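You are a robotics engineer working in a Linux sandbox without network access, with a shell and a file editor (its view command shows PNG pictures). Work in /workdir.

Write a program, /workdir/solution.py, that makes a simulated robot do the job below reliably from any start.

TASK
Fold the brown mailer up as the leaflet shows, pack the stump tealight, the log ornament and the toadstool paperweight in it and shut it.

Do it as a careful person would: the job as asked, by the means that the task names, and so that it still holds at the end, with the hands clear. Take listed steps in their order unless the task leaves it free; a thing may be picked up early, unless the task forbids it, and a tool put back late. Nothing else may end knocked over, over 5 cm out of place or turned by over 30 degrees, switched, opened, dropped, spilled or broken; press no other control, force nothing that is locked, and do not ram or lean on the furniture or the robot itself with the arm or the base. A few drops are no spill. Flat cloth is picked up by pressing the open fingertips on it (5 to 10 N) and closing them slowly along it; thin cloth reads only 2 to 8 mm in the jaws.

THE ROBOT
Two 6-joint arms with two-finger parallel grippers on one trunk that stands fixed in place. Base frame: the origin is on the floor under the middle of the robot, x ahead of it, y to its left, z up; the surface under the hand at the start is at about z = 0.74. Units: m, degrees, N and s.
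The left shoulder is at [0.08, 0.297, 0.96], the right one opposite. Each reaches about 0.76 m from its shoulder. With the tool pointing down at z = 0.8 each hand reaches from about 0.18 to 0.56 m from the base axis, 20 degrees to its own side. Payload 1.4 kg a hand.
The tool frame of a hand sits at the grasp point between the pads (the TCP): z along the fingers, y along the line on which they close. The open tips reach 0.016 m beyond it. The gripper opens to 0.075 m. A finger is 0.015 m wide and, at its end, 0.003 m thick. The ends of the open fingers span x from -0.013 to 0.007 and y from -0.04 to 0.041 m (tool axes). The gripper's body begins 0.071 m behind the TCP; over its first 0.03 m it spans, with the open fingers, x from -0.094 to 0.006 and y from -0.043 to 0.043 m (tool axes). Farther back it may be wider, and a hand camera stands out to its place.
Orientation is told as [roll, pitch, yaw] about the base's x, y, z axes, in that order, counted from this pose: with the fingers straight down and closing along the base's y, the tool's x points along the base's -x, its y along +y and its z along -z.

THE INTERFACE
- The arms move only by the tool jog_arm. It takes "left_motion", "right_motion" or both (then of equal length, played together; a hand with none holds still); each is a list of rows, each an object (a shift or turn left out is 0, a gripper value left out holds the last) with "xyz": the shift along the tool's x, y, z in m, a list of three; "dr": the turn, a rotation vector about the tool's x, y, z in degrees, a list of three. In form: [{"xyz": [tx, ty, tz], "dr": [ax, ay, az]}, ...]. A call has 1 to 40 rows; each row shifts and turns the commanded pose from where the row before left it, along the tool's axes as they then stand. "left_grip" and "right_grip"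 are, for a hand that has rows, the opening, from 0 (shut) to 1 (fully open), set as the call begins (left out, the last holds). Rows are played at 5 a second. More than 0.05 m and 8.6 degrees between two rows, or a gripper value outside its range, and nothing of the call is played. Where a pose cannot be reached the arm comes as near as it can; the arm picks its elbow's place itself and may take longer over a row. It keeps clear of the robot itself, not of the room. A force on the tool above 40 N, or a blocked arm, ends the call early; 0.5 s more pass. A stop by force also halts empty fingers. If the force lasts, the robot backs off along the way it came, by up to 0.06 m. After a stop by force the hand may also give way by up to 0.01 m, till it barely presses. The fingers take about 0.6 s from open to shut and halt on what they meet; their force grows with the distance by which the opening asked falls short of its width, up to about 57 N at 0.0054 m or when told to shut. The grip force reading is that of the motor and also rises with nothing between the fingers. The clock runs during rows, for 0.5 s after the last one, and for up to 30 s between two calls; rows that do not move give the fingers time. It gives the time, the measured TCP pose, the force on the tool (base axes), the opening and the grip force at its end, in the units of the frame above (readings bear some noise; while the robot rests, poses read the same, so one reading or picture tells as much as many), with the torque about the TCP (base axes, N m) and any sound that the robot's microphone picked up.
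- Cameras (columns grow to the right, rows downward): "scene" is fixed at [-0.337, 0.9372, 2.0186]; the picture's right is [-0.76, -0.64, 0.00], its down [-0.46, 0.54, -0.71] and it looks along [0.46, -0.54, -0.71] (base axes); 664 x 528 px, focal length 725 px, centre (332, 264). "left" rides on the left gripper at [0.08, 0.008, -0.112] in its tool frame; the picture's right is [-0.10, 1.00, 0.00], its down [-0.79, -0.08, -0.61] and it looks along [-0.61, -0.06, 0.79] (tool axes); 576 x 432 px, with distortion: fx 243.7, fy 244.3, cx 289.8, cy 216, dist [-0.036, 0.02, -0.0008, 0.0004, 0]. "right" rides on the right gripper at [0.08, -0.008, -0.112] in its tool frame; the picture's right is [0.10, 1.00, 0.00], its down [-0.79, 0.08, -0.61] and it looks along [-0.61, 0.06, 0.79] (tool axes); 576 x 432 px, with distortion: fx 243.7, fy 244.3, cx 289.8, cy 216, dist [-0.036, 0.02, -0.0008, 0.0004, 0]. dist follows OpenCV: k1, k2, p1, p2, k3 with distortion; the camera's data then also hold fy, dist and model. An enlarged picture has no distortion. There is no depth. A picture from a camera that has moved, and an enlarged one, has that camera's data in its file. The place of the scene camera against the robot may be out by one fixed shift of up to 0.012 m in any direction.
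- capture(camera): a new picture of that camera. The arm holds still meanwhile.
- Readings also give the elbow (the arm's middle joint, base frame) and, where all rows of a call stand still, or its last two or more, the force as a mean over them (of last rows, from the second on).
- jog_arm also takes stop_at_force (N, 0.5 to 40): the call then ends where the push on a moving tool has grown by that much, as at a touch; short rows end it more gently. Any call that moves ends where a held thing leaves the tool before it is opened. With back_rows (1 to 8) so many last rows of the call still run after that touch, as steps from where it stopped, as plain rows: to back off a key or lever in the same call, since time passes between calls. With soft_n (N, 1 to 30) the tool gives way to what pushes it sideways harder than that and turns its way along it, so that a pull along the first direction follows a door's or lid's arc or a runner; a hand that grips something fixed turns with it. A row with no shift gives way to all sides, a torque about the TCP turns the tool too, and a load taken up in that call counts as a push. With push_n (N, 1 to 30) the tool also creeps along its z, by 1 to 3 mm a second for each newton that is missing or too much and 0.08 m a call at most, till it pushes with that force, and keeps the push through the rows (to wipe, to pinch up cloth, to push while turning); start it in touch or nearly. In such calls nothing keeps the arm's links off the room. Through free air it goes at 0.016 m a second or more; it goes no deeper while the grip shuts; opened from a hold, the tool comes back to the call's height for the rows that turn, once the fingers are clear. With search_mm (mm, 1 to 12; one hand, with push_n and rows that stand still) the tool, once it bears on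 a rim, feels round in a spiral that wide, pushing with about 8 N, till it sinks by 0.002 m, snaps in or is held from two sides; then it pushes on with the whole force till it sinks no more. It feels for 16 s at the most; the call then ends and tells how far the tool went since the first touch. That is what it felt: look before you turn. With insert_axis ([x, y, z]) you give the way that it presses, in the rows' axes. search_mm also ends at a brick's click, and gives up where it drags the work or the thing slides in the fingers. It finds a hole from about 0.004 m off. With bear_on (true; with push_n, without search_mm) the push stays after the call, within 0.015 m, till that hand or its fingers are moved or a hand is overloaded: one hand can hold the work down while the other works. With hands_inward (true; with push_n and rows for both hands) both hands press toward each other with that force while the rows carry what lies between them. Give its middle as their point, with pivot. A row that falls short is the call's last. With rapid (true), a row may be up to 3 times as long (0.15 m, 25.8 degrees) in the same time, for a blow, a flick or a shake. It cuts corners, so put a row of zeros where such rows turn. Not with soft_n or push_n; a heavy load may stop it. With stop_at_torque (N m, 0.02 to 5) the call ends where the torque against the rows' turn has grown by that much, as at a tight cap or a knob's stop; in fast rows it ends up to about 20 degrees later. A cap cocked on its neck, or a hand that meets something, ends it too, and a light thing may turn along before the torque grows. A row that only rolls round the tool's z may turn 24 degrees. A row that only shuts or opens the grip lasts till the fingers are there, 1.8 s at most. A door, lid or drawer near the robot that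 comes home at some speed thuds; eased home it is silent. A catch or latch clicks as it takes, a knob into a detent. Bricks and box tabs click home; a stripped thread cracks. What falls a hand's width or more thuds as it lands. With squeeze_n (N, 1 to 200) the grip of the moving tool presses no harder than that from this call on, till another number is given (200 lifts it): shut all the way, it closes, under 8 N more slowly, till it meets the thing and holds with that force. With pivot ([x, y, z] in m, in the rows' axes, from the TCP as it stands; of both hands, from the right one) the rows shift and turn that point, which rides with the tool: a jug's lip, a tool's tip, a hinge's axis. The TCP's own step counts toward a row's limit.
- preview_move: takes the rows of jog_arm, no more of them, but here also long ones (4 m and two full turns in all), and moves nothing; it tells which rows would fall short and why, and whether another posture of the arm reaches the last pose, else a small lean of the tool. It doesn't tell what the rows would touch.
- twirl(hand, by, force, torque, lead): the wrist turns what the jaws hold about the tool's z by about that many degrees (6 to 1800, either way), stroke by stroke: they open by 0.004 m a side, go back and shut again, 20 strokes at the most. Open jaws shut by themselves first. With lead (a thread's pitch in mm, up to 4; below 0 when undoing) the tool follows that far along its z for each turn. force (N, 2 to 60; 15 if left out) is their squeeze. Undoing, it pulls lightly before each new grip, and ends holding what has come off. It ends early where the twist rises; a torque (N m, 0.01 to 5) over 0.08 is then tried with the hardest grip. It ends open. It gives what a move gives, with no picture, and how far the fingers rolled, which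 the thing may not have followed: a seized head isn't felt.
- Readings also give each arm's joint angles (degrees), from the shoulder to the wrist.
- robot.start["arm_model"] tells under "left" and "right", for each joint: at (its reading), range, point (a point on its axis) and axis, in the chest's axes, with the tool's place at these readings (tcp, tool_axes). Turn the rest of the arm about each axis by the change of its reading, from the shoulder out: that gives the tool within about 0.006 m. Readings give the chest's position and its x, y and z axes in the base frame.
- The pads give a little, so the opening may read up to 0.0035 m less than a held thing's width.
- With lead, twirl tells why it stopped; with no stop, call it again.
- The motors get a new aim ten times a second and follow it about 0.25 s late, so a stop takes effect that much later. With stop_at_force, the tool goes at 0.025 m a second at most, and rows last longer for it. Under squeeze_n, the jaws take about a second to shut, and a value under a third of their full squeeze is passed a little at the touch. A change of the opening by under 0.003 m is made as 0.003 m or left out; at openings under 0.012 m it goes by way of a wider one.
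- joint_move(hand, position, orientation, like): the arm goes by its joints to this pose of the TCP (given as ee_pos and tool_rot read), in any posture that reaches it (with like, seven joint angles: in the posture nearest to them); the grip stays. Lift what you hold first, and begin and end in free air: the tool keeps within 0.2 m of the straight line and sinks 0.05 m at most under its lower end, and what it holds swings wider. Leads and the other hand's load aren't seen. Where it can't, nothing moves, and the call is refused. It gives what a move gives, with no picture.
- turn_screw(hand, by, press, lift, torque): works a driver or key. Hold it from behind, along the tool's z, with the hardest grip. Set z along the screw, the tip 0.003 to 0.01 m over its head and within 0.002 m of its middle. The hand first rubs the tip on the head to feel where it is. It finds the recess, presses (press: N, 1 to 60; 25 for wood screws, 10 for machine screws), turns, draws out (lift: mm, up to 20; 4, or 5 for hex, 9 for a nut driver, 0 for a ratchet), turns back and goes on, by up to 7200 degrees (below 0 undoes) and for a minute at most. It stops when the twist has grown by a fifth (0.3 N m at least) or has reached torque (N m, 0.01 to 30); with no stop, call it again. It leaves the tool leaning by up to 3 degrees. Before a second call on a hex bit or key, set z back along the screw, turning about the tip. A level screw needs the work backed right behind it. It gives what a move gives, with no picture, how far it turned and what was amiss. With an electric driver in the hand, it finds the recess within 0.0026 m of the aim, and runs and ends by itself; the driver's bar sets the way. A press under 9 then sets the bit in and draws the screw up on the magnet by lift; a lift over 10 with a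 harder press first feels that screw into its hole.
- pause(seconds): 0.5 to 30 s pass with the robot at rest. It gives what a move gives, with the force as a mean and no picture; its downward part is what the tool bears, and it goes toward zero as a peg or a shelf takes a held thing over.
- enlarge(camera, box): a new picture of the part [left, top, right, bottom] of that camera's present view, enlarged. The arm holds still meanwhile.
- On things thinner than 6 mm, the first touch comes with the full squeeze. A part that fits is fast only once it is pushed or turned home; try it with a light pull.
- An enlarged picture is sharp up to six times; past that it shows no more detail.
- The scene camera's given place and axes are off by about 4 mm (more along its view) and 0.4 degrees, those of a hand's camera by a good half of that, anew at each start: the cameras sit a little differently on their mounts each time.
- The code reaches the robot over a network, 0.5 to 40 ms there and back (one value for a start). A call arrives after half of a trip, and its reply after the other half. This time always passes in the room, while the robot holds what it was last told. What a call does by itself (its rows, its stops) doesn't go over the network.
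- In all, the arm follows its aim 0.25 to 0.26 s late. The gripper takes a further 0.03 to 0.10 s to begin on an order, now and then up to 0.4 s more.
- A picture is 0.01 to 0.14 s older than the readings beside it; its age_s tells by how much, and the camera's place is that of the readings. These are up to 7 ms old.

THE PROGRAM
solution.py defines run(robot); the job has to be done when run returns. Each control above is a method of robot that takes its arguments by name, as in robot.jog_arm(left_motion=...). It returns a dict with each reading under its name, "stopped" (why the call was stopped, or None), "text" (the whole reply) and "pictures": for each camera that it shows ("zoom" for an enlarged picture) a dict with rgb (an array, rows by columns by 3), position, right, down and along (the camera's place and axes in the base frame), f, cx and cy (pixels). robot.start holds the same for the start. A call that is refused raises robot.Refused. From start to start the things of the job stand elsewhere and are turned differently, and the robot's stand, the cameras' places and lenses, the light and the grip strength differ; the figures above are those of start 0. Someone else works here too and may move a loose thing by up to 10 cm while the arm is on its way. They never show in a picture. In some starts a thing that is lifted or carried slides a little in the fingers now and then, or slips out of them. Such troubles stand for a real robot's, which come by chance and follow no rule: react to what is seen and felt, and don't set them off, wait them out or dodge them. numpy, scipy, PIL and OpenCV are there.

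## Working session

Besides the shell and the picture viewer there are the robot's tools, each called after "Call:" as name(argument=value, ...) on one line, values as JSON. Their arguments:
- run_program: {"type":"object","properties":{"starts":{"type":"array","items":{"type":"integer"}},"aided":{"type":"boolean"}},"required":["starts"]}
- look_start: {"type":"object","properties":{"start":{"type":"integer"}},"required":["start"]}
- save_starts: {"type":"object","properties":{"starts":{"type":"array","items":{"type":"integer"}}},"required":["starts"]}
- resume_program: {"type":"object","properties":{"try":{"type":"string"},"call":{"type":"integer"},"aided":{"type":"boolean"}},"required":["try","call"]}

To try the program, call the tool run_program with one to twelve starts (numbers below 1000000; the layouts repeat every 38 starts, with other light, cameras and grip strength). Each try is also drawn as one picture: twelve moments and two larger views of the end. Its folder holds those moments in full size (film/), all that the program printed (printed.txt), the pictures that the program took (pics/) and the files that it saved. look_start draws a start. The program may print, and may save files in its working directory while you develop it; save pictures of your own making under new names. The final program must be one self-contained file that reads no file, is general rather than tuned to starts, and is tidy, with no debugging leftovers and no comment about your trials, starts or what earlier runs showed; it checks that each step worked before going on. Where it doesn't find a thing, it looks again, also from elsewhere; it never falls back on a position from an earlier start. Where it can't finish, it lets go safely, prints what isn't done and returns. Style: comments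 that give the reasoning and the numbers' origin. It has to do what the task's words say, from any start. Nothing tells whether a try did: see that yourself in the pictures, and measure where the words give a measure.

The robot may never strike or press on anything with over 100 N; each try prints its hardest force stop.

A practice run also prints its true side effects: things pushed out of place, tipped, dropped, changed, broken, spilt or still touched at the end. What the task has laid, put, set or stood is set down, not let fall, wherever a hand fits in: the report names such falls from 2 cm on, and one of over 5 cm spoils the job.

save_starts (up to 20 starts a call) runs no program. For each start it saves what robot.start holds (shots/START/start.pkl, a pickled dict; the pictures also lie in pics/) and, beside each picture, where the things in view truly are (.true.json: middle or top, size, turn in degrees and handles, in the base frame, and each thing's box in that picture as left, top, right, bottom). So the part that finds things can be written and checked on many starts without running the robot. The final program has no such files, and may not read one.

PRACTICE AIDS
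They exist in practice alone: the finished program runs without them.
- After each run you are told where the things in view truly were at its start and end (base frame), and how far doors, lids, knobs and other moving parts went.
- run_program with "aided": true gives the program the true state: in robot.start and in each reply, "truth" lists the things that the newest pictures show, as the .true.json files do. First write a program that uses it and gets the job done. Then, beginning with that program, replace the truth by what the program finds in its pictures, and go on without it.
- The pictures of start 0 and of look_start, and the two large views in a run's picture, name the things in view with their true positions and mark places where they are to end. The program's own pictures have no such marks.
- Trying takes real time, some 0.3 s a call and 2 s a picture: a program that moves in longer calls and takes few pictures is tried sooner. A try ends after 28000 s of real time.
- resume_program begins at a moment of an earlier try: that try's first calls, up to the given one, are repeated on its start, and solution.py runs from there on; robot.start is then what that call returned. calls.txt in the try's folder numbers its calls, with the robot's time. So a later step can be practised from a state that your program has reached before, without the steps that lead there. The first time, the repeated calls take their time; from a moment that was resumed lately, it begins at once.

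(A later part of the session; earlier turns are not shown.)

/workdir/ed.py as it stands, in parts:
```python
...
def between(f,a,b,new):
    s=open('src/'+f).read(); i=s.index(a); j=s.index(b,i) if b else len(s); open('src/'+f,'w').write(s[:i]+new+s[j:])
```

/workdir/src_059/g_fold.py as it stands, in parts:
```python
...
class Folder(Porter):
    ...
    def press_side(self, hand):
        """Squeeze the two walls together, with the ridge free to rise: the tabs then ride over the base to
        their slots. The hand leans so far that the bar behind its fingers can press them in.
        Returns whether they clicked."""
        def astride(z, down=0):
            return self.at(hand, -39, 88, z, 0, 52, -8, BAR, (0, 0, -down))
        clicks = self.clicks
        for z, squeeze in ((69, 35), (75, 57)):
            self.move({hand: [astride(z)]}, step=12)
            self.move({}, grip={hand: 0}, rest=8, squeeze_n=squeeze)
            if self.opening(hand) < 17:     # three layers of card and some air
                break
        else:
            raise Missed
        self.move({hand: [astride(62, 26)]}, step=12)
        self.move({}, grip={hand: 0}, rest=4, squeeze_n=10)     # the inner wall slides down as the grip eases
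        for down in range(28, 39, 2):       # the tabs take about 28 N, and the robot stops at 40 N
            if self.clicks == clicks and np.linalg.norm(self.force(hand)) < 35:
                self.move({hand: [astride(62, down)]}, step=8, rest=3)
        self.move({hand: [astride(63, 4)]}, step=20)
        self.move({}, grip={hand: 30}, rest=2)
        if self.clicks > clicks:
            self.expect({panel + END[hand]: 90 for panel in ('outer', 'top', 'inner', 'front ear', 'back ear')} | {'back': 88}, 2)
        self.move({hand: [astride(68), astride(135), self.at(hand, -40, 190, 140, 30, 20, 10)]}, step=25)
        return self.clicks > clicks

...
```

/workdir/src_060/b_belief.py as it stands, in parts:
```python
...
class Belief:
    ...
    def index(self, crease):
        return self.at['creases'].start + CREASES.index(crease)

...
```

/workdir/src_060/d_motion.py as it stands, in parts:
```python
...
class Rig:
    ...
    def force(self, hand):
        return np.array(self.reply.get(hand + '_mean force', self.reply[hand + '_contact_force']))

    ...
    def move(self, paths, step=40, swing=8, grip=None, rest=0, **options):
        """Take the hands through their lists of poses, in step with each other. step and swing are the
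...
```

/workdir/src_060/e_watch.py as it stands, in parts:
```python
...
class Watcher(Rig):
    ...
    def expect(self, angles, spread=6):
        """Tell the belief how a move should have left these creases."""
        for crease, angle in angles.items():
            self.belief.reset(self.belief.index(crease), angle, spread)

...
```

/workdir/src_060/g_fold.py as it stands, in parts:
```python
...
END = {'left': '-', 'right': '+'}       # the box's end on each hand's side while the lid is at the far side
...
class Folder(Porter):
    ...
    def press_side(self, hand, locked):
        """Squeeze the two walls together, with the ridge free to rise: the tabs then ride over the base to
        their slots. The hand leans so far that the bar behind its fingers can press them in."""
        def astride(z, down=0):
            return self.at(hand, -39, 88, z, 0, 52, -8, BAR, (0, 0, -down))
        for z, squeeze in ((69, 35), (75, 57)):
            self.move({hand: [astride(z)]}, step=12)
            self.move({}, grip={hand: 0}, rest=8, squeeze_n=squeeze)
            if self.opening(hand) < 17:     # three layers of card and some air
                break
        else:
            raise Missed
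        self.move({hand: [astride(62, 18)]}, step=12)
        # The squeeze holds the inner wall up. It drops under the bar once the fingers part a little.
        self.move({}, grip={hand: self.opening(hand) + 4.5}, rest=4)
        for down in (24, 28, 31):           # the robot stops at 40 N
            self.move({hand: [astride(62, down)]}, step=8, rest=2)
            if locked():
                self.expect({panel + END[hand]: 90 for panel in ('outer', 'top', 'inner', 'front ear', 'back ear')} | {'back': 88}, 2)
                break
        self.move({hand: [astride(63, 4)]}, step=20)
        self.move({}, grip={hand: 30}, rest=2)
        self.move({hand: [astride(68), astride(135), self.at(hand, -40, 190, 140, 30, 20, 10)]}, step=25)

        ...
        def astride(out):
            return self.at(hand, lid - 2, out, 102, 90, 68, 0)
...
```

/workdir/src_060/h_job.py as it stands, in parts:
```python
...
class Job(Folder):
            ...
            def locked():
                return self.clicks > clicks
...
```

```bash
cd /workdir
python3 - <<'EOF'
exec(open('ed.py').read())
between('g_fold.py', "        self.move({hand: [astride(62, 18)]}, step=12)\n", "        self.move({hand: [astride(63, 4)]}, step=20)\n", """XXX""") if False else None
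s=open('src/g_fold.py').read()
a=s.index("        self.move({hand: [astride(62, 18)]}, step=12)\n")
b=s.index("        self.move({hand: [astride(68), astride(135)")
new='''        self.move({hand: [astride(62, 26)]}, step=12)
        self.move({}, grip={hand: 0}, rest=4, squeeze_n=10)     # the inner wall slides down as the grip eases
        for down in range(28, 39, 2):       # the tabs take about 28 N, and the robot stops at 40 N
            if not locked() and np.linalg.norm(self.force(hand)) < 35:
                self.move({hand: [astride(62, down)]}, step=8, rest=3)
        self.move({hand: [astride(63, 4)]}, step=20)
        self.move({}, grip={hand: 30}, rest=2)
        if locked():
            self.expect({panel + END[hand]: 90 for panel in ('outer', 'top', 'inner', 'front ear', 'back ear')} | {'back': 88}, 2)
'''
open('src/g_fold.py','w').write(s[:a]+new+s[b:])
EOF
grep -n "max(grip\|squeeze_n" dry.py; cat src/f_porter.py; cat src/d_motion.py
```

```text
# ------------------------------------------------------------- carrying things

OTHER = {'left': 'right', 'right': 'left'}
GRIP = np.array([-3., 0., 10.])         # the middle of the pads' ends, in the tool frame
WIDTH = {LOG: 21, STUMP: 47, TOADSTOOL: 45}
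OPENING = {LOG: 45, STUMP: 75, TOADSTOOL: 72}


def low_pose(spot, R, opening):
    """The hand round a thing at spot (x, y), its lowest corner on the table."""
    drop = -((block(-7, 5, -opening / 2, opening / 2, TIP[2], TIP[2]) - GRIP) @ R[2]).min()
    return np.r_[spot[:2], TABLE + drop] - R @ GRIP, R


def carrying(foot, spot, R, height=0):
    """The hand's pose at which the foot of a held thing, given in the tool frame, is this high over spot."""
    return spot + height * UP - R @ foot, R


# The things lie in a row along the box, the log across it in the middle. These are their places toward
# the stump's end; they leave 6 mm between the things and 13 mm to the wings.
ROW = {STUMP: 42, LOG: -2, TOADSTOOL: -43}
PACKING_LEAN = 32                       # keeps the fingers' fins and the wrist off the standing lid


class Porter(Watcher):

    def __init__(self, robot):
        super().__init__(robot)
        self.hand_for = {}
        self.taken = None

    def share_out(self):
        """Each thing goes to the hand on its side."""
        self.hand_for = {name: 'left' if place[1] > 0 else 'right' for name, place in self.things.items()}

    def inside_table(self, spot):
        return cv2.pointPolygonTest(self.table[:, :2].astype(np.float32), (float(spot[0]), float(spot[1])), True)

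    def rear_at(self, y):
        return np.interp(y, GRID[0, :, 1], self.rear)

    def obstacles(self, handled):
        """Points on all that a hand must keep off: standing card, the other things, the leaflet, which
        leans back by over 30 degrees, and whatever stands beside the table."""
        card = card_points(self.mailer, self.belief.angles())
        heights = range(0, 270, 20)
        foot = np.c_[self.rear, GRID[0, :, 1], np.full(len(self.rear), TABLE)][::3]
        sides = self.table[abs(self.table[:, 1]) > 480]
        return cKDTree(np.concatenate(
            [card[card[:, 2] > TABLE + 10]] + [laid(SHAPES[name], place) for name, place in self.things.items() if name != handled]
            + [foot + (.55 * z, 0, z) for z in heights] + [sides + z * UP for z in heights[3:9]]))

    @staticmethod
    def room(hand, poses, points, obstacles=None):
        """The least of what these poses leave to the joints' limits, the chest, the table and the obstacles,
        less a reserve of 5 degrees, 30 mm, 8 mm and 10 mm, and 10 at the most."""
        least, behind_tips = 10, points[points[:, 2] < -40]
        for p, R in poses:
            least = min(least, joint_margin(hand, p, R) - 5, off_chest(points @ R.T + p) - 30,
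                        (behind_tips @ R[2]).min() + p[2] - TABLE - 8)
            if obstacles is not None and least > -5:
                # The fifth joint's motor, 31 mm in radius, stands out by 100 mm along its axis.
                motor = p + R @ WRIST + np.outer((50, 100), joints(hand, p, R)[2][4])
                least = min(least, obstacles.query(points @ R.T + p, distance_upper_bound=20)[0].min() - 10,
                            obstacles.query(motor)[0].min() - 41)
        return least

    def packing(self, name, place, obstacles=None):
        """The best grip from which the thing at place can go to its slot as it is held: (room, tool axes)."""
        hand, points, options = self.hand_for[name], hand_points(OPENING[name]), []
        for way in (place[2], place[2] + 180) if name == LOG else range(0, 360, 15):
            pose = low_pose(place, attitude(way, PACKING_LEAN), OPENING[name])
            room = self.room(hand, (pose, lifted(pose, 70)), points, obstacles)
            options.append((room - abs(wrap(way)) / 60, room, pose[1]))
        return max(options, key=lambda option: option[0])[1:]

    def parking(self, name, zone):
        """A grip and the nearest spot outside the zone from where the thing can be packed: (tool axes, spot, turn)."""
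        hand, place, opening = self.hand_for[name], self.things[name], OPENING[name]
        points, obstacles, grips = hand_points(opening), self.obstacles(name), []
        for way in (place[2], place[2] + 180) if name == LOG else range(0, 360, 20):
            for lean in (15, 0, 30, -15, 45, -30):
                for roll in (0, -8, 8, -16, 16, -24, 24) if name == LOG else (0,):
                    pose = low_pose(place, attitude(way, lean, roll), opening)
                    room = self.room(hand, (pose, lifted(pose, 70)), points, obstacles)
                    grips.append((room - abs(lean - 15) / 12 - abs(roll) / 3 - abs(wrap(way)) / 90, room, pose))
        grips.sort(key=lambda grip: -grip[0])
        spots = np.array([(x, y * SIDE[hand]) for x in range(280, 560, 20) for y in range(180, 500, 20)], float)
        others = np.array([other[:2] for key, other in self.things.items() if key != name])
        spots = spots[(zone.query(spots)[0] > 68) & (cKDTree(others).query(spots)[0] > 95)]
        spots = [spot for spot in spots if self.inside_table(spot) > 50 and spot[0] < self.rear_at(spot[1]) - 60]
        # Near is good, and so is the middle of the arm's reach.
        spots.sort(key=lambda spot: np.linalg.norm(spot - place[:2]) + np.linalg.norm(spot - (400, 330 * SIDE[hand])))
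        for spot in spots:
            for spin in (0, 30, -30, 60, -60, 90, -90):
                if self.packing(name, np.r_[spot, place[2] + spin])[0] < 8:
                    continue
                for _, room, pose in grips[:10]:
                    end = low_pose(spot, rz(spin) @ pose[1], opening)
                    way = lifted(blend(pose, end, .5), 30), end, lifted(end, 70)
                    if room > -5 and self.room(hand, way, points, obstacles) > 0:
                        return pose[1], spot, spin
        raise Failed('find room for the ' + name)

    def travel(self, hand, pose, **options):
        """Through free air to a pose over the table, turning the way that the wrist allows."""
        start = lifted(self.goal[hand], max(0, TABLE + 110 - self.goal[hand][0][2]))
        end = lifted(pose, max(0, TABLE + 110 - pose[0][2]))
        middle = blend(start, end, .5)
        if np.linalg.norm(pose[0][:2] - self.goal[OTHER[hand]][0][:2]) < 250:
            self.go_to([OTHER[hand]], *LOOKOUTS[0])
        if joint_margin(hand, *middle) < 5:
            middle = (middle[0] + (380, 300 * SIDE[hand], TABLE + 130)) / 2, attitude(0, 15)
        self.move({hand: [start, middle, end, pose]}, **options)

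    def take(self, name, choose_grip):
        """Grip a thing with the tool axes that choose_grip gives for its latest place. It may have been
        moved, so the hand keeps looking on its way down. Returns the thing's foot in the tool frame."""
        hand, opening = self.hand_for[name], OPENING[name]

        def over(height):
            place = self.things[name]
            turned = wrap(2 * (place[2] - before[2])) / 2 if name == LOG else 0
            return lifted(low_pose(place, rz(turned) @ R, opening), height)

        def unmoved():
            return np.linalg.norm(self.things[name][:2] - before[:2]) < 20
        for _ in range(6):
            before, R = self.things[name], choose_grip()
            self.travel(hand, over(65), grip={hand: opening})
            if name not in self.note_things([self.look(hand)]):
                raise Missed
            if unmoved():
                self.steer(hand, over(26), GRIP, (0, 0, 0), 2, reach=8, step=20)
                self.note_things([self.look(hand)])
                if name in self.lost:
                    raise Missed
                if unmoved():
                    break
        else:
            raise Missed
        # The toadstool is widest only 6 mm up, so the tips go right down until they rest on the table.
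        self.move({hand: [over(16), over(-5)]}, step=4)
        self.pinch(hand, 15, WIDTH[name] - 7, WIDTH[name] + 7, rest=7)
        (p, R), spot = self.pose(hand), np.r_[self.things[name][:2], TABLE]
        foot = R.T @ (spot - low_pose(p + R @ GRIP, R, opening)[0]) * (1, 0, 1)
        self.taken = foot, spot, R
        return foot

    def still_holding(self, name):
        if abs(self.opening(self.hand_for[name]) - WIDTH[name]) > 7:
            raise Missed

    def set_down(self, name, foot, spot, R, opening):
        """Lower the held thing till its foot is at spot, let go and rise."""
        hand, pose = self.hand_for[name], carrying(foot, spot, R)
        self.steer(hand, lifted(pose, 6), foot, (0, 0, 0), 2, reach=8, step=12)
        self.still_holding(name)
        self.move({hand: [lifted(pose, -1.5)]}, step=4)
        self.move({}, grip={hand: opening}, rest=3)
        self.taken = None
        self.relax(hand)
        self.move({hand: [lifted(pose, 25), lifted(pose, 85)]}, step=25)

    def put_back(self, name):
        """Return a thing that is still in the hand to where it was taken from."""
        taken, self.taken, hand = self.taken, None, self.hand_for[name]
        if taken is not None:
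            self.still_holding(name)
            foot, spot, R = taken
            ahead, out, z = self.spot(hand, foot)
            height = max(z, 80 if max(abs(ahead), abs(out)) < 130 else 25)
            self.move({hand: [lifted(self.goal[hand], height - z), carrying(*taken, height)]}, step=25)
            self.set_down(name, *taken, OPENING[name])

    def park(self, name, zone):
        """Carry a thing out of the zone, just high enough to pass over what is in between."""
        hand, plan = self.hand_for[name], []

        def choose_grip():
            plan[:] = self.parking(name, zone)
            return plan[0]
        foot = self.take(name, choose_grip)
        (_, spot, spin), start = plan, self.things[name]
        others = cKDTree([other[:2] for key, other in self.things.items() if key != name])
        height = 12 if others.query(np.linspace(start[:2], spot, 20))[0].min() > 85 else 30
        end = foot, np.r_[spot, TABLE], rz(spin) @ self.taken[2]
        self.move({hand: [carrying(*self.taken, height)]}, step=12)
        self.move({hand: [carrying(*end, height)]}, step=30)
        self.set_down(name, *end, OPENING[name])
        self.things[name] = np.r_[spot, start[2] + spin]

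    def pack(self, name):
        """Carry a thing low to the side wall, then over it and past the wing to its place in the row."""
        hand = self.hand_for[name]
        out = ROW[name] * SIDE[hand] * SIDE[self.hand_for[STUMP]]
        # The fingers widen toward the hand, so near an end wall the hand tilts away from it. The
        # thing then lands on one edge, with its middle some 4 mm up.
        roll = -out / 4.7
        foot = self.take(name, lambda: self.packing(name, self.things[name], self.obstacles(name))[1])

        def carried(ahead, out, z, roll=0):
            return self.at(hand, ahead, out, z, 0, PACKING_LEAN, roll, foot)
        start, beside = carrying(*self.taken, 32), carried(-12, 180, 32)
        way = [start, blend(start, beside, .5), beside]
        if joint_margin(hand, *way[1]) < 5:
            way[1] = way[1][0], beside[1]
        self.move({hand: way[:1]}, step=15)
        self.relax(hand)
        self.move({hand: way[1:]}, step=30)
        self.still_holding(name)
        self.move({hand: [carried(-12, 165, 78), carried(-6, out, 78)]}, step=25)
        self.steer(hand, carried(1, out, 32, roll), foot, (0, 0, 0), 2, reach=8, step=15)
        p, R = carried(1, out, CARD + WIDTH[name] / 2 * sin(abs(roll)), roll)
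        self.set_down(name, foot, p + R @ foot, R, WIDTH[name] + 6)
        self.note_packed(name)
        self.move({hand: [carried(-15, out, 100), carried(-25, 180, 120)]})


# ---------------------------------------------------------------------- motion

class Failed(Exception):
    """A step that could not be done."""


class Missed(Exception):
    """An attempt that went wrong on the way: a move was stopped, or the fingers are empty."""


# Degrees by which each joint gives way to 1 N m, servo and structure together.
GIVE = np.array([.7, .75, .7, 4.3, 4.5, 5.5])
# Points of the hand in the tool frame. The tips touch a surface about 2 mm before their nominal 16.
TIP = np.array([0., 0., 18.])


def lifted(pose, height):
    return pose[0] + height * UP, pose[1]


def pressing(hand, pose, point, force):
    """The command under which the soft arm stands at pose while this point of the tool exerts force."""
    p, R = pose
    solution = joints(hand, p, R)
    if solution is None:
        return pose
    contact = p + R @ point
    for give, pivot, axis in list(zip(GIVE, *solution[1:]))[::-1]:
        Q = turn(axis * give * (axis @ cross(contact - pivot, force)) / 1000)
        p, R = pivot + Q @ (p - pivot), Q @ R
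    return p, R


class Rig:
    """The robot, commanded in true poses."""

    def __init__(self, robot):
        self.robot, self.reply = robot, robot.start
        self.belief = Belief()
        self.scene0 = robot.start.get('pictures', {}).get('scene')
        self.rng = np.random.default_rng(0)
        self.command = {hand: tool_reading(self.reply, hand) for hand in HANDS}    # the robot keeps this between calls
        self.goal = {hand: self.pose(hand) for hand in HANDS}
        self.trim = {hand: np.zeros(3) for hand in HANDS}
        self.clicks, self.last_moved = 0, HANDS

    def pose(self, hand):
        return self.belief.true_pose(hand, *tool_reading(self.reply, hand))

    def force(self, hand):
        return np.array(self.reply.get(hand + '_mean force', self.reply[hand + '_contact_force']))

    def opening(self, hand):
        return self.reply[hand + '_width'] * 1000

    def move(self, paths, step=40, swing=8, grip=None, rest=0, **options):
        """Take the hands through their lists of poses, in step with each other. step and swing are the
        mm and degrees of a row, which lasts 0.2 s; grip gives openings in mm."""
        grip = grip or {}
        hands = self.last_moved = [hand for hand in HANDS if hand in paths or hand in grip]
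        if grip:
            options.setdefault('squeeze_n', 200)        # lifts the limit of an earlier call
        dense = {hand: [self.goal[hand]] for hand in hands}
        for k in range(max([len(path) for path in paths.values()], default=0)):
            legs = {hand: (dense[hand][-1], paths[hand][k] if k < len(paths.get(hand, ())) else dense[hand][-1])
                    for hand in hands}
            count = max(max(np.linalg.norm(b[0] - a[0]) / step, np.linalg.norm(turn_vector(a[1].T @ b[1])) / swing)
                        for a, b in legs.values())
            count = max(1, int(np.ceil(count - .01)))
            for hand, (a, b) in legs.items():
                dense[hand] += [blend(a, b, (i + 1) / count) for i in range(count)]
        rows = {}
        for hand in hands:
            rows[hand] = self.rows(hand, dense[hand], hand in paths) + [{'xyz': [0, 0, 0]}] * rest
            rows[hand] = rows[hand] or [{'xyz': [0, 0, 0]}]
        for first in range(0, len(rows[hands[0]]), 40):
            call = {hand + '_motion': rows[hand][first:first + 40] for hand in hands}
            call.update({hand + '_grip': width / 75 for hand, width in grip.items()})
            self.reply = self.robot.jog_arm(**call, **options)
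            self.clicks += self.reply['text'].partition('heard:')[2].count('click')
            if self.reply['stopped'] or 'out of reach' in self.reply['text']:
                self.settle(*hands)
                raise Missed

    def rows(self, hand, poses, moving):
        """Rows through the poses after the first. What the belief has changed since the last call,
        and with it the reading that belongs to the first pose, is spread over them."""
        if not moving:
            return [{'xyz': [0, 0, 0]}] * (len(poses) - 1)
        readings = [self.belief.read_pose(hand, p + self.trim[hand], R) for p, R in poses]
        p, R = self.command[hand]
        shift, twist = p - readings[0][0], turn_vector(R @ readings[0][1].T)
        rows = []
        for k, (q, Q) in enumerate(readings[1:], 1):
            left = max(0, 1 - k / min(len(poses) - 1, 6))
            q, Q = q + left * shift, turn(left * twist) @ Q
            move, spin = R.T @ (q - p), turn_vector(R.T @ Q)
            # A row may not exceed 50 mm or 8.6 degrees; what is cut off goes into the next.
            move, spin = move * min(1, 49 / (np.linalg.norm(move) + 1e-9)), spin * min(1, 8.55 / (np.linalg.norm(spin) + 1e-9))
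            rows.append({'xyz': (move / 1000).tolist(), 'dr': spin.tolist()})
            p, R = p + R @ move, R @ turn(spin)
        self.command[hand], self.goal[hand] = (p, R), poses[-1]
        return rows

    def settle(self, *hands):
        """Command the hands to where they stand. That takes their loads off, and after a stop it is
        the only way to know the commanded poses again, from which all rows count."""
        for hand in hands:
            self.command[hand], self.goal[hand] = tool_reading(self.reply, hand), self.pose(hand)
            self.relax(hand)
            with suppress(self.robot.Refused):
                self.reply = self.robot.joint_move(hand=hand, position=list(self.reply[hand + '_ee_pos']),
                                                   orientation=list(self.reply[hand + '_tool_rot']))

    def steer(self, hand, pose, tip, force, tolerance=3., reach=30., tries=2, others=None, **options):
        """Bring a point of the tool to its place in pose while it exerts about this force. Friction in
        the joints and the creases leaves it up to 25 mm behind; it then aims that much farther, up to
        reach. Returns by how much it still misses."""
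        (W, _), mirror = self.bench(), np.array([1, SIDE[hand], 1])
        tip, command = mirror * tip, pressing(hand, pose, mirror * tip, W @ (mirror * force))
        paths = {hand: [command], **(others or {})}
        for attempt in range(tries + 1):
            self.move(paths, **options)
            p, R = self.pose(hand)
            miss = pose[0] + pose[1] @ tip - p - R @ tip
            if np.linalg.norm(miss) < tolerance or attempt == tries:
                return np.linalg.norm(miss)
            self.trim[hand] = (self.trim[hand] + miss).clip(-reach, reach)
            paths, options = {hand: [command]}, {}

    def pinch(self, hand, squeeze, least, most, rest=5):
        """Shut the fingers and make sure, by their opening in mm, that they hold what they should."""
        self.move({}, grip={hand: 0}, rest=rest, squeeze_n=squeeze)
        if not least < self.opening(hand) < most:
            raise Missed

    def relax(self, *hands):
        """Drop what steer has added, over the first rows of the next move."""
        for hand in hands:
            self.trim[hand] = np.zeros(3)

    def look(self, camera, box=None):
        if box is None:
            picture = self.robot.capture(camera=camera)['pictures'][camera]
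        else:
            picture = self.robot.enlarge(camera=camera, box=box)['pictures']['zoom']
        return View(camera, picture, self.reply)

    def scene_box(self, centre, radius):
        """The part of the scene picture that holds a ball around centre."""
        view = View('scene', self.scene0, self.reply)
        c, R, _ = self.belief.camera(view, self.belief.x)
        local = (centre - c) @ R
        half = np.minimum(view.focal[0] * radius / local[2] * np.array([view.width / view.height, 1]), view.centre)
        middle = np.clip(view.pixels(local), half, 2 * view.centre - half)
        return [int(k) for k in (*(middle - half), *(middle + half))]

    def observe(self, view, jitter=1., need=.45):
        """Update the belief from a view, if that bears out enough of the outline. Returns that share."""
        belief = self.belief
        belief.reset(belief.at['jitter'], 0, jitter * np.array([.3, .3, .3, .07, .07, .07]) * (.2 if view.name == 'scene' else 1))
        x = lock_on(belief, view, belief.x.copy(), self.rng)
        fit = fit_outline(belief, view, x, (10, 7, 5, 4, 3, 3))
        if fit is None:
            return 0
        x, P, outline, support = fit
        share = np.mean(support > .2)
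        self.last_fit = outline, support, belief.x.copy(), x
        if share >= need:
            belief.x, belief.P = x, P
        return share

    def place(self, point, R=None):
        """A point, or a pose, of the mailer's frame in the base frame."""
        M, origin = self.belief.frame()
        point = M @ np.asarray(point, float) + origin
        return point if R is None else (point, M @ R)

    def bench(self):
        """The mailer's frame, turned by quarters to lie nearest to the base frame."""
        M, origin = self.belief.frame()
        return M @ rz(-90 * round(self.belief.x[self.belief.at['mailer']][2] / 90)), origin

    def at(self, hand, ahead, out, z, yaw=0, lean=0, roll=0, tip=TIP, force=None):
        """A pose at the mailer, told alike for both hands: ahead is away from the robot and out toward
        the hand's own side. yaw turns the fins inward, roll swings the tips inward. tip is the point of
        the tool that goes to the place, its y outward; force (ahead, out, up) is what it exerts there."""
        W, origin = self.bench()
        mirror = np.array([1, SIDE[hand], 1])
        R = W @ attitude(-SIDE[hand] * yaw, lean, -SIDE[hand] * roll)
        pose = origin + W @ (mirror * (ahead, out, z)) - R @ (mirror * tip), R
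        return pose if force is None else pressing(hand, pose, mirror * tip, W @ (mirror * force))

    def spot(self, hand, tip=TIP):
        """Where a point of the tool is, as (ahead, out, z)."""
        (W, origin), (p, R) = self.bench(), self.pose(hand)
        mirror = np.array([1, SIDE[hand], 1])
        return mirror * (W.T @ (p + R @ (mirror * tip) - origin))
```

```bash
cd /workdir; cat src/e_watch.py; sed -n 1,330p src/g_fold.py
```

```text
# --------------------------------------------------------------------- looking

# Hand poses as (x, y to the hand's own side, height, inward yaw, lean, inward roll).
# Round the blank, in attitudes like those of the work, to measure the arms' errors:
CALIBRATION = ((-40, 160, 130, 45, 0, 0), (30, 160, 70, 95, 0, -20), (-20, 140, 60, 80, 25, 15),
               (-50, 140, 70, 30, 25, -25), (-40, 90, 70, -15, 10, 25), (10, 130, 60, 5, -5, -5))
# High over the table's sides. Between them, these show it all to the hands' cameras and the scene camera:
LOOKOUTS = ((300, 400, 210, 20, 0, 0), (380, 340, 240, -25, 20, 0), (420, 270, 240, 25, 35, 0), (330, 290, 230, 70, 10, 0))


class Watcher(Rig):
    """The robot with what it has seen of the table, the mailer and the three things."""

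    def __init__(self, robot):
        super().__init__(robot)
        self.hues, self.things = {}, {}
        self.lost, self.packed = set(SHAPES), set()
        self.table = self.rear = None

    @property
    def mailer(self):
        return self.belief.x[self.belief.at['mailer']].copy()

    def angle(self, crease):
        return self.belief.x[self.belief.index(crease)]

    def expect(self, angles, spread=6):
        """Tell the belief how a move should have left these creases."""
        for crease, angle in angles.items():
            self.belief.reset(self.belief.index(crease), angle, spread)

    def go_to(self, hands, x, y, z, yaw, lean, roll, origin=(0, 0)):
        self.move({hand: [(np.r_[origin, TABLE] + (x, y * SIDE[hand], z), attitude(-yaw * SIDE[hand], lean, -roll * SIDE[hand]))]
                   for hand in hands}, grip={hand: 0 for hand in hands})

    def sight(self, view):
        return Sight(self.belief, view, self.hues[view.name], self.table)

    def blank_places(self):
        """Places where the flat blank seems to lie. The arms hide other parts of it from the scene camera
        at each lookout, so those pictures are pooled; if that fails, the hands' cameras look."""
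        scenes = []
        for lookout in LOOKOUTS:
            self.go_to(HANDS, *lookout)
            scenes.append(self.look('scene'))
            share, place = find_blank(self.belief, scenes)
            if share > .4 or lookout is LOOKOUTS[-1]:
                yield place
        for lookout in LOOKOUTS:
            self.go_to(HANDS, *lookout)
            yield max(find_blank(self.belief, [self.look(hand)]) for hand in HANDS)[1]

    def calibrate(self):
        """Find the blank and measure the arms' errors on it."""
        for x, y, yaw in self.blank_places():
            belief = self.belief
            belief.reset(belief.at['mailer'], (x, y, wrap(yaw + 90) - 90), [12, 12, 2])
            self.observe(self.look('scene'))
            close = self.look('scene', self.scene_box(self.place((0, 70, 0)), 230))
            self.observe(close)
            hues = {'scene': [card_hue(belief, close)], 'left': [], 'right': []}
            origin = self.place((0, 50, 0))[:2].clip((390, -40), (420, 50))
            for pose in CALIBRATION:
                self.go_to(HANDS, *pose, origin)
                for hand in HANDS:
                    view = self.look(hand)
                    if self.observe(view) >= .45:
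                        hues[hand].append(card_hue(belief, view))
            if all(len(hues[hand]) >= 4 for hand in HANDS):
                self.hues = {camera: np.median(values) for camera, values in hues.items()}
                return
            self.belief = Belief()
        raise Failed('find the flat mailer')

    def explore(self):
        """Map the table and find the three things."""
        views = []
        for lookout in LOOKOUTS[::-1]:
            self.go_to(HANDS, *lookout)
            views += [self.look(camera) for camera in ('scene', *HANDS)]
        self.table, self.rear = map_table([self.sight(view) for view in views], self.mailer)
        self.note_things(views)
        for name in SHAPES:
            if name not in self.things and not self.search(name):
                raise Failed('find the ' + name)

    def note_things(self, views):
        """Take each thing's place from the view that shows it best. A scrap of card may look like one,
        so a new place counts only once the old one was seen empty. Returns the names of those seen."""
        sights = [self.sight(view) for view in views]
        for name, place in self.things.items():
            core = laid((SHAPES[name] + 10 * UP) / 2, place)
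            if min(sight.samples(core).mean() for sight in sights) < -.7:
                self.lost.add(name)
        outlines, best = card_outlines(self.mailer, self.belief.angles()), {}
        for sight in sights:
            for name, (quality, place) in find_things(sight, outlines).items():
                if name not in self.packed and quality > best.get(name, (0,))[0]:
                    if name in self.lost or np.linalg.norm(place[:2] - self.things[name][:2]) < 25:
                        best[name] = quality, place
        self.things.update({name: place for name, (_, place) in best.items()})
        self.lost -= set(best)
        return list(best)

    def note_packed(self, name):
        del self.things[name]
        self.packed.add(name)

    def search(self, name):
        """Look for a thing all over the table. False if it is nowhere."""
        for lookout in LOOKOUTS:
            self.go_to(HANDS, *lookout)
            if name in self.note_things([self.look(camera) for camera in ('scene', *HANDS)]):
                return True
        return False

    def measure(self, *doubtful, hands=HANDS):
        """Update the mailer's place and creases from the scene camera and these hands' cameras. The
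        doubtful creases may stand anyhow; those in a tuple have turned alike. Returns the views and
        the share of the mailer, as it is now believed to be, where they show card."""
        belief = self.belief
        views = [self.look('scene', self.scene_box(self.place((0, 40, 40)), 260))] + [self.look(hand) for hand in hands]
        sights = [self.sight(view) for view in views]
        areas = [sight.scale(self.place((0, 0, 0))) ** 2 for sight in sights]
        terms, where = np.eye(len(belief.x)), belief.at['mailer']
        slides = terms[where] * [[1], [1], [.5]]
        groups = [[belief.index(crease) for crease in np.atleast_1d(group)] for group in doubtful]

        def cover(x):       # in mm2, less a toll on each crease that stands otherwise than expected
            outlines = card_outlines(x[where], belief.angles(x))
            toll = np.minimum(20 * abs(x - belief.x)[belief.at['creases']], 500).sum()
            return sum(sight.cover(outlines) * area for sight, area in zip(sights, areas)) - toll

        def fit(place):
            x = belief.x.copy()
            x[where] = place
            x = climb(cover, x, slides)
            for group in groups:
                least = -36 if 'ear' in CREASES[group[0] - belief.at['creases'].start] else 0
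                x = max([x] + [np.where(terms[group].any(0), angle, x) for angle in range(least, 109, 9)], key=cover)
            return climb(cover, x, np.r_[slides, [terms[group].sum(0) for group in groups] or slides[:0]])

        x = fit(self.mailer)
        if on_card(sights, card_points(x[where], belief.angles(x))) < .93:
            x = max([x] + [fit(place) for place in likely_places(sights, self.mailer, belief.angles())], key=cover)
        belief.reset(where, x[where], [4, 4, 1.5])
        for crease, angle in belief.angles().items():
            if abs(angle) > 3:          # a crease that was bent has some 20 degrees of play
                belief.loosen(belief.index(crease), 1.5)
        for group in groups:
            belief.reset(group, x[group], 6)
        for view in views:
            self.observe(view, need=.3)
        return views, on_card(sights, card_points(self.mailer, belief.angles()))


# --------------------------------------------------------------------- folding

PAD = np.array([0, 12.5, 17.5])         # the inner corner of the outer fingertip, with the fingers 25 mm open
HEEL = np.array([4, 0, 16.5])           # the tips' edge on the camera's side
BAR = np.array([6, 0, -67.5])           # where the fingers' carrier bridges the gap between them
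UPPER_TIP = np.array([0, -6, 17])       # the inner fingertip, with the fingers 12 mm open
TCP = np.zeros(3)
TABLE_FRICTION = .45                    # under card
END = {'left': '-', 'right': '+'}       # the box's end on each hand's side while the lid is at the far side


def toward(angle):
    return np.array([cos(angle), sin(angle)])


def upright(angle):
    """(ahead, up) along a panel that has turned by angle from upright toward the robot."""
    return np.array([-sin(angle), cos(angle)])


class Folder(Porter):
    """The moves of the folding. Each begins and ends with the hands clear of the card.

    A crease springs back to about half of the largest angle that it has been bent to, so every
    one that has to stand by itself is bent nearly flat first."""

    def __init__(self, robot):
        super().__init__(robot)
        self.lid_hand = self.front_hand = self.clamped = None
        self.lid_height = np.inf

    def sideways(self):
        return abs(wrap(self.mailer[2] + 90)) > 45

    def over_lid(self, hand):
        """The way in over the standing lid while that is on the hand's side. Only a leaning hand gets this high."""
        ahead = np.clip(390 - self.mailer[0], -50, 25)      # keeps to the middle of the arm's reach
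        return [self.at(hand, ahead, 190, 245, 0, 25, 35), self.at(hand, ahead + 20, -25, 245, 0, 35, 20),
                self.at(hand, ahead + 10, -30, 170, -10, 25, 0)]

    def raised(self, hand):
        """The hand's pose lifted so far that it clears the walls and the flaps."""
        return lifted(self.goal[hand], max(0, TABLE + 125 - self.goal[hand][0][2]))

    def stand_by(self):
        """Up, then aside, with the cameras on the mailer."""
        origin = np.r_[self.mailer[:2].clip((370, -60), (470, 60)), TABLE]
        paths = {}
        for hand in HANDS:
            paths[hand] = [self.raised(hand)]
            if hand == self.lid_hand and self.sideways() and self.angle('back') > 45 and self.spot(hand)[1] < 60:
                paths[hand] = self.over_lid(hand)[::-1]
            R = attitude(-45 * SIDE[hand], 25, -15 * SIDE[hand])
            paths[hand].append((origin + (-30, 220 * SIDE[hand], 200) - R @ TIP, R))
        self.move(paths)

    def withdraw(self):
        """After a move that went wrong: let go and get clear. The hand that moved last goes first,
        while the other one still holds the mailer; fingers that may lie under a flap draw back."""
        for hand in sorted(HANDS, key=lambda hand: hand not in self.last_moved):
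            self.settle(hand)
            p, R = self.goal[hand]
            with suppress(Missed):
                self.move({}, grip={hand: min(75, self.opening(hand) + 16)}, rest=3)
            with suppress(Missed):
                self.move({hand: [(p - 60 * abs(R[2, 1]) * R[:, 2], R)]}, step=15)
            with suppress(Missed):
                self.move({hand: [self.raised(hand)]}, step=20)

    # ----------------------------------------------------------- moving the card

    def route(self, target):
        """Places (x, y, yaw) from where the mailer is to target, 20 mm or 6 degrees apart, clear of the leaflet."""
        start = self.mailer
        count = int(max(np.linalg.norm(target[:2] - start[:2]) / 20, abs(target[2] - start[2]) / 6)) + 1
        route = np.linspace(start, target, count + 1)
        for place in route[1:-1]:
            points = card_points(place, self.belief.angles())
            place[0] -= max(0, (points[:, 0] + 20 - self.rear_at(points[:, 1])).max())
        return route

    @staticmethod
    def dragging(hand, point, force=np.zeros(3)):
        # Close in, the hand leans back to keep its camera off the chest; far out, it leans ahead for reach.
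        R = attitude(0, np.interp(point[0], (250, 360, 450, 560), (-20, 15, 15, 35)), -25 * SIDE[hand])
        return pressing(hand, (point - R @ TIP, R), TIP, force)

    def drag_paths(self, route, reserve):
        """For each hand the path of a spot on the card, such that both can follow the route farthest."""
        spots = np.array([(u, v, CARD) for u in (-60, 0, 60) for v in (-70, 0, 85, 165, 228)]
                         + [(s * u, v, CARD) for s in (1, -1) for u, v in ((122, 0), (165, 0), (100, 75), (100, -75))], float)
        paths, points = np.stack([laid(spots, place) for place in route], 1), hand_points(0)

        def room(hand, spot):
            pose = self.dragging(hand, spot)
            return min(self.room(hand, (pose, lifted(pose, 50)), points), self.inside_table(spot) - 25)
        rooms = {hand: np.array([[room(hand, spot) for spot in path] for path in paths]) for hand in HANDS}
        best = (0, None)
        for i, left in enumerate(paths):
            for j, right in enumerate(paths):
                # 75 mm sideways between the tips let the wrists clear each other.
                slack = np.min([rooms['left'][i], rooms['right'][j], (left[:, 1] - right[:, 1] - 75) / 4], 0)
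                count = np.argmin(np.r_[slack > reserve, False])
                apart = np.linalg.norm(spots[i] - spots[j])
                if count > 1 and apart > 160:
                    score = count + slack[:count].min() / 20 + min(apart, 280) / 600
                    if score > best[0]:
                        best = score, {'left': left[:count], 'right': right[:count]}
        if best[1] is None:
            raise Failed('reach the mailer with both hands')
        return best[1]

    def slide_blank(self, target, reserve):
        """Pressed fingertips grip the card better than the table does, so it follows them. The soft arms
        trail by some 20 mm, so they are aimed anew on the way, or the tips would work against each other."""
        route, load = self.route(target)[:9], 5       # a tip creeps over the card by up to 6 mm a step
        paths = self.drag_paths(route, reserve)

        def both(index, heights, load=0):
            return {hand: [self.dragging(hand, path[index] + z * UP, -load * UP) for z in heights] for hand, path in paths.items()}
        self.move(both(0, (80, 14)), grip={hand: 0 for hand in HANDS})
        self.move(both(0, (2,)), step=6)
        self.move(both(0, (2,), load), step=8)
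        last = len(paths['left']) - 1
        for stage in np.array_split(np.arange(1, last + 1), (last + 2) // 3) + [[last]]:
            self.move({hand: [self.dragging(hand, path[k], load * (TABLE_FRICTION * unit(path[k] - path[k - 1]) - UP)) for k in stage]
                       for hand, path in paths.items()}, step=15)
            for hand, path in paths.items():
                p, R = self.pose(hand)
                self.trim[hand] = (self.trim[hand] + (path[stage[-1]] - p - R @ TIP) * (.8, .8, 0)).clip(-25, 25)
        self.relax(*HANDS)
        self.move(both(-1, (2,), load / 2))
        self.move(both(-1, (8, 90)))
        self.belief.reset(self.belief.at['mailer'], route[last], [15, 15, 8])

    def shift_box(self, target):
        """Take the standing front wall between the fingers and move the box by it."""
        hand = self.lid_hand if self.sideways() else 'left' if target[1] + self.mailer[1] > 0 else 'right'
        route, points = self.route(target), hand_points(40)

        def pose(u, lean, place, v=-54, z=30):
            R = rz(place[2]) @ attitude(90 - 90 * SIDE[hand], lean)
            return laid(np.array([u * SIDE[hand], v, z]), place) - R @ TIP, R
        grip = max((partial(pose, u, lean) for lean in (15, 25, 35) for u in (30, 0, -30)),
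                   key=lambda grip: min(5, self.room(hand, [grip(place, z=z) for place in route for z in (30, 80)], points)))
        above = -54 - 50 * cos(self.angle('front'))
        way = self.over_lid(hand) if self.sideways() else [grip(route[0], above, 130)]
        self.go_to([OTHER[hand]], *LOOKOUTS[0])
        self.move({hand: way + [grip(route[0], above, 80)]}, grip={hand: 40})
        self.move({hand: [grip(route[0], above), grip(route[0])]}, step=15)
        self.pinch(hand, 30, 1, 5)
        self.move({hand: [grip(place, z=36) for place in route] + [grip(target)]}, step=25, swing=6)
        self.move({}, grip={hand: 30}, rest=2)
        self.belief.reset(self.belief.at['mailer'], target, [8, 8, 3])
        self.move({hand: [grip(target, z=100)]})

    # ---------------------------------------------------- the front and back walls

    def on_arc(self, hand, ahead, crease, angle, radius, roll, tip=TIP, gap=0, along=0, across=0):
        """A pose at a panel that stands at angle on a crease, which runs ahead at out = crease. The tip
        is radius from the crease and gap under the panel; it pushes along the panel and across it."""
        out, z = (crease, CARD / 2) + radius * toward(angle) + gap * toward(angle - 90)
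        return self.at(hand, ahead, out, z, 0, 0, roll, tip, (0, *(across * toward(angle + 90) - along * toward(angle))))

    def catch_edge(self, hand, ahead, edge, push):
        """Press a pad against the cut edge of card that lies flat. No finger gets under it, but the
        pad's friction takes it up."""
        def pad(out, z, inward=0, down=0):
            return self.at(hand, ahead, out, z, 0, 0, 20, PAD, (0, -inward, -down))
        self.move({hand: [pad(edge + 15, 100), pad(edge + 20, 50), pad(edge + 7, 12)]}, grip={hand: 25})
        self.move({hand: [pad(edge + 7, 1, 0, 2)]}, step=5)
        self.move({hand: [pad(edge, 1, *force) for force in ((3, 4), (6, 4), (push, 3), (push, 1))]}, step=8)

    def start_walls(self, attempt):
        """Bend the back and the front crease enough for a finger to get under the lid and the front wall.

        The front wall is too short to be raised by its edge against its crease. So the base is tipped
        up with it, about the back crease, until the fingers can take the wall by its faces."""
        holder, hand, lane, push = self.lid_hand, self.front_hand, -28, 11.5 + 1.5 * attempt      # beside the thumb notch

        def anchor(out, z, force=None):
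            return self.at(holder, lane, out, z, 90, 30, force=force)

        def by_edge(angle, radius=165, roll=20, along=0, across=0):
            return self.on_arc(hand, lane, -54, angle, radius, roll, PAD, 0, along, across)

        def by_faces(crease, angle, radius):
            return self.on_arc(hand, lane, crease, angle, radius, 62, TCP)
        self.move({holder: [anchor(72, 90), anchor(72, 14)]}, grip={holder: 60})
        self.move({holder: [anchor(72, 3), anchor(72, 5, (0, -5, -22))]}, step=7, swing=3)
        self.measure(('base', 'back'), hands=[hand])
        if self.angle('base') < 8:
            self.catch_edge(hand, lane, 112, push)
            self.move({hand: [by_edge(a, along=push, across=min(1.5, a / 6)) for a in (1, 4, 10, 20, 32, 45, 56)]}, step=45)
            self.move({hand: [by_edge(45, along=5), by_edge(35, along=3), by_edge(27), by_edge(27, 190, 30)]}, step=20)
            self.expect({'base': 12, 'back': 12, 'front': 5})
            self.measure(('base', 'back'), hands=[hand])
            if self.angle('base') < 7:
                raise Missed
        tilt = self.angle('base') + self.angle('front') * 45 / 153
        self.move({hand: [by_faces(-54, tilt, 205)]}, grip={hand: 40})
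        self.move({hand: [by_faces(-54, tilt, 153)]}, step=20)
        self.pinch(hand, 30, 1, 5)
        self.move({holder: [anchor(72, 12), anchor(97, 90)]})
        self.move({hand: [self.at(hand, lane, *((54, CARD / 2) + 45 * toward(a)), 0, 0, 90 - a, TCP, (0, 0, -4))
                          for a in (30, 40, 52)]}, step=10)
        self.move({hand: [by_faces(54, 28, 45)]}, step=10)
        self.move({}, grip={hand: 25}, rest=2)
        self.move({hand: [by_faces(54, 28, 95)]})
        self.expect({'front': 21, 'base': self.angle('back') / 2})

    def overbend(self, hand, lane, radius, roll, far_enough):
        """Press a wall on, nearly down to the base, and let it come back. From 135 degrees on its ears
        bear on the side flaps and bend back, which is why the force has to grow."""
        for force in (7, 10, 13, 15, 17, 19, 21, 23):
            self.move({hand: [self.on_arc(hand, lane, 54, min(117 + 3.3 * force, 168), radius, roll, gap=3, across=force)]}, step=10)
            _, out, z = self.spot(hand)
            if np.degrees(np.arctan2(z - CARD / 2, out - 54)) > far_enough:
                break
        self.move({hand: [self.on_arc(hand, lane, 54, a, 45, 45, gap=3) for a in (145, 125, 105, 85, 70)]}, step=15)

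    def back_wall(self, _):
        """Scoop up the lid by its far end, then slide down it to the back wall."""
        holder, hand = self.front_hand, self.lid_hand

        def hold(out, z, roll=54, force=None):
            return self.at(holder, 0, out, z, 0, 0, roll, force=force)
        self.move({holder: [hold(120, 90, 45), hold(32, 70), hold(32, 18)]}, grip={holder: 0})
        self.move({holder: [hold(32, 3), hold(32, 5, force=(0, -1, -22))]}, step=7, swing=3)
        self.move({hand: [self.at(hand, 0, out, z, 0, 0, 45) for out, z in ((310, 110), (295, 25), (250, 12))]}, grip={hand: 0})
        spiral = ((15, 195), (30, 195), (45, 195), (60, 195), (75, 190), (85, 150), (90, 100), (92, 45))
        self.move({hand: [self.on_arc(hand, 0, 54, a, r, 45, gap=3, across=150 / r) for a, r in spiral]}, step=25)
        self.move({hand: [self.on_arc(hand, 0, 54, a, 42, 45, gap=3, across=4.5) for a in (105, 125)]}, step=12)
        self.overbend(hand, 0, 46, 35, 155.5)
        self.move({hand: [self.at(hand, 0, 140, 60, 0, 0, 45), self.at(hand, 0, 200, 100, 0, 0, 45)]}, step=25)
        self.expect({'back': 84, 'back ear+': -25, 'back ear-': -25})
        self.expect({'base': 0}, .2)
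        self.move({holder: [hold(30, 12, 50), hold(100, 60, 48)]})

    def front_wall(self, _):
        holder, hand, lane = self.lid_hand, self.front_hand, 60      # the hands pass each other
        lean = np.interp(self.mailer[0], (335, 380), (8, 22))       # close in, that keeps the camera off the chest

        def hold(out, z, force=None):
            return self.at(holder, -10, out, z, -25, lean, 0, force=force)
        self.move({holder: self.over_lid(holder) + [hold(-25, 35), hold(24, 18)],
                   hand: [self.at(hand, lane, 150, 60, 0, 0, 48)]}, grip={holder: 0, hand: 0})
        self.move({holder: [hold(24, 3), hold(24, 5, (0, -1, -22))]}, step=7, swing=3)
        self.move({hand: [self.at(hand, lane, 125, 10, 0, 0, 48), self.at(hand, lane, 99, 7, 0, 0, 48)]}, step=20)
        arc = ((15, 42), (30, 44), (45, 48), (60, 52), (75, 54), (90, 54), (110, 52), (125, 50))
        self.move({hand: [self.on_arc(hand, lane, 54, a, r, 55, gap=3, across=4.5) for a, r in arc]}, step=12)
        self.overbend(hand, lane, 48, 52, 149)
        self.move({hand: [self.at(hand, lane, 140, 80, 0, 0, 40), self.at(hand, 0, 230, 140, 0, 10, 30)]}, step=25)
        self.expect({'front': 82, 'front ear+': -17, 'front ear-': -17})
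        self.move({holder: [hold(22, 20), hold(-15, 80)]})

    # --------------------------------------------------- the ears and the side walls

    @contextmanager
    def base_held(self, hand):
        """Press the shut fingertips on the base, between the walls."""
        def hold(z, force=None):
            return self.at(hand, -8, 40, z, 0, 30, 12, force=force)
        self.move({hand: [self.at(hand, -15, 150, 150, 5, 25, 12), hold(110), hold(18)]}, grip={hand: 0})
        self.move({hand: [hold(4), hold(6, (0, 0, -22))]}, step=12, swing=3)
        yield
        self.move({hand: [hold(10)]}, step=20)
        self.move({hand: [self.at(hand, -12, 42, 100, 0, 30, 12), self.at(hand, -25, 170, 135, 0, 25, 15)]})

    def ear(self, hand, wall):
        """Sweep an ear round until it nearly lies on its wall."""
        crease, sign = wall + ' ear' + END[hand], 1 if wall == 'back' else -1
        # Yaw, lean and roll along the sweep that keep the fins off the walls.
        attitudes = {'back': ((0, 0, 0, 0, 0), (5, 5, 25, 40, 45), (45, 50, 45, 38, 33)),
                     'front': ((0, 0, -25, -30, -35), (5, 5, 0, -10, -15), (45, 50, 48, 45, 42))}[wall]

        def pose(angle, force=0, radius=40, above=0, lean=0, gap=6):
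            # The push also brings the wall more upright for a while.
            stand = min(90, self.angle(wall) + np.interp(angle, (0, 20, 70, 110), (0, 12, 8, 0)))

            def off_wall(out, up, inward):
                return np.array([sign * (up * cos(stand) - inward * sin(stand)), out, up * sin(stand) + inward * cos(stand)])
            push = off_wall(-sin(angle), 0, cos(angle))
            spot = (sign * 54, 89.8, CARD / 2 + above) + off_wall(radius * cos(angle), 17, radius * sin(angle)) - gap * push
            turned = [np.interp(angle, (0, 45, 90, 130, 165), values) for values in attitudes]
            return self.at(hand, *spot, *np.add(turned, (0, lean, 0)), force=force * push)
        start, gap = min(self.angle(crease), 0), 20 if wall == 'back' else 38
        self.move({hand: [pose(start, 0, 75, 70, 20 * (sign > 0), gap), pose(start, 0, 60, 25, 0, gap), pose(start, 0, 42, 10, 0, gap)]},
                  grip={hand: 0})
        self.move({hand: [pose(angle, 2.5) for angle in (start, 5, 20, 40, 60, 80)]}, step=12)
        # The back wall gives way by more than the front one, as its lid pulls it outward.
        self.move({hand: [pose(angle, 2.5) for angle in (100, 120, 140, 155, 165)] + [pose(172, 4)] * (sign > 0)}, step=12)
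        self.move({hand: [pose(angle) for angle in (140, 110, 80, 60)] + [pose(60, 0, 60, 60, 10, 25)]}, step=15)
        self.expect({crease: 86, wall: self.angle(wall) - 8})

    def ears(self, hand, _):
        with self.base_held(OTHER[hand]):
            for wall in ('back', 'front'):          # the other way round, the hand would open the front ear again
                if self.angle(wall + ' ear' + END[hand]) < EAR_IN:
                    self.ear(hand, wall)

    def on_side(self, hand, outer, inner, roll, tip=TIP, force=0, gap=3, radius=40):
        """A pose under the inner wall, with the outer wall at its angle and the inner wall turned on by inner."""
        out, z = ((93.3, CARD / 2) + 59 * toward(outer) + 6.7 * toward(outer + .6 * inner)
                  + radius * toward(outer + inner) - gap * toward(outer + inner + 90))
        return self.at(hand, 0, out, z, 0, min(30, outer / 2.5), roll, tip, (0, *(force * toward(outer + inner + 90))))

    def side_angles(self, hand):
        """The outer wall's angle, and by how much the inner wall is turned on from it."""
        return self.angle('outer' + END[hand]), self.angle('top' + END[hand]) + self.angle('inner' + END[hand])

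    def raise_side(self, hand, attempt):
        """Bend the inner wall up by its edge, get under it and bring the outer wall upright against the ears."""
        end, push = END[hand], 11 + attempt

        def pad(out, z, roll=20, inward=0):
            return self.at(hand, 0, out, z, 0, 0, roll, PAD, (0, -inward, 0))
        with self.base_held(OTHER[hand]):
            if sum(self.side_angles(hand)) < 15:
                self.catch_edge(hand, 0, 216.5, push)
                arc = ((2, 1), (8, 1), (20, 1), (35, .9), (48, .7), (60, .55), (70, .45))
                self.move({hand: [pad(154 + 61 * cos(a), CARD / 2 + 60 * sin(a), 20, share * push) for a, share in arc]}, step=20)
                self.move({hand: [pad(195, 50), pad(225, 55), pad(250, 85, 30)]}, step=20)
                self.expect({'top' + end: 5, 'inner' + end: 23}, 3)
                self.measure('inner' + end, hands=[hand])
            if sum(self.side_angles(hand)) >= 15:
                self.move({hand: [self.at(hand, 0, out, z, 0, 0, 50) for out, z in ((255, 70), (245, 20), (200, 10))]},
                          grip={hand: 0}, step=20)
```

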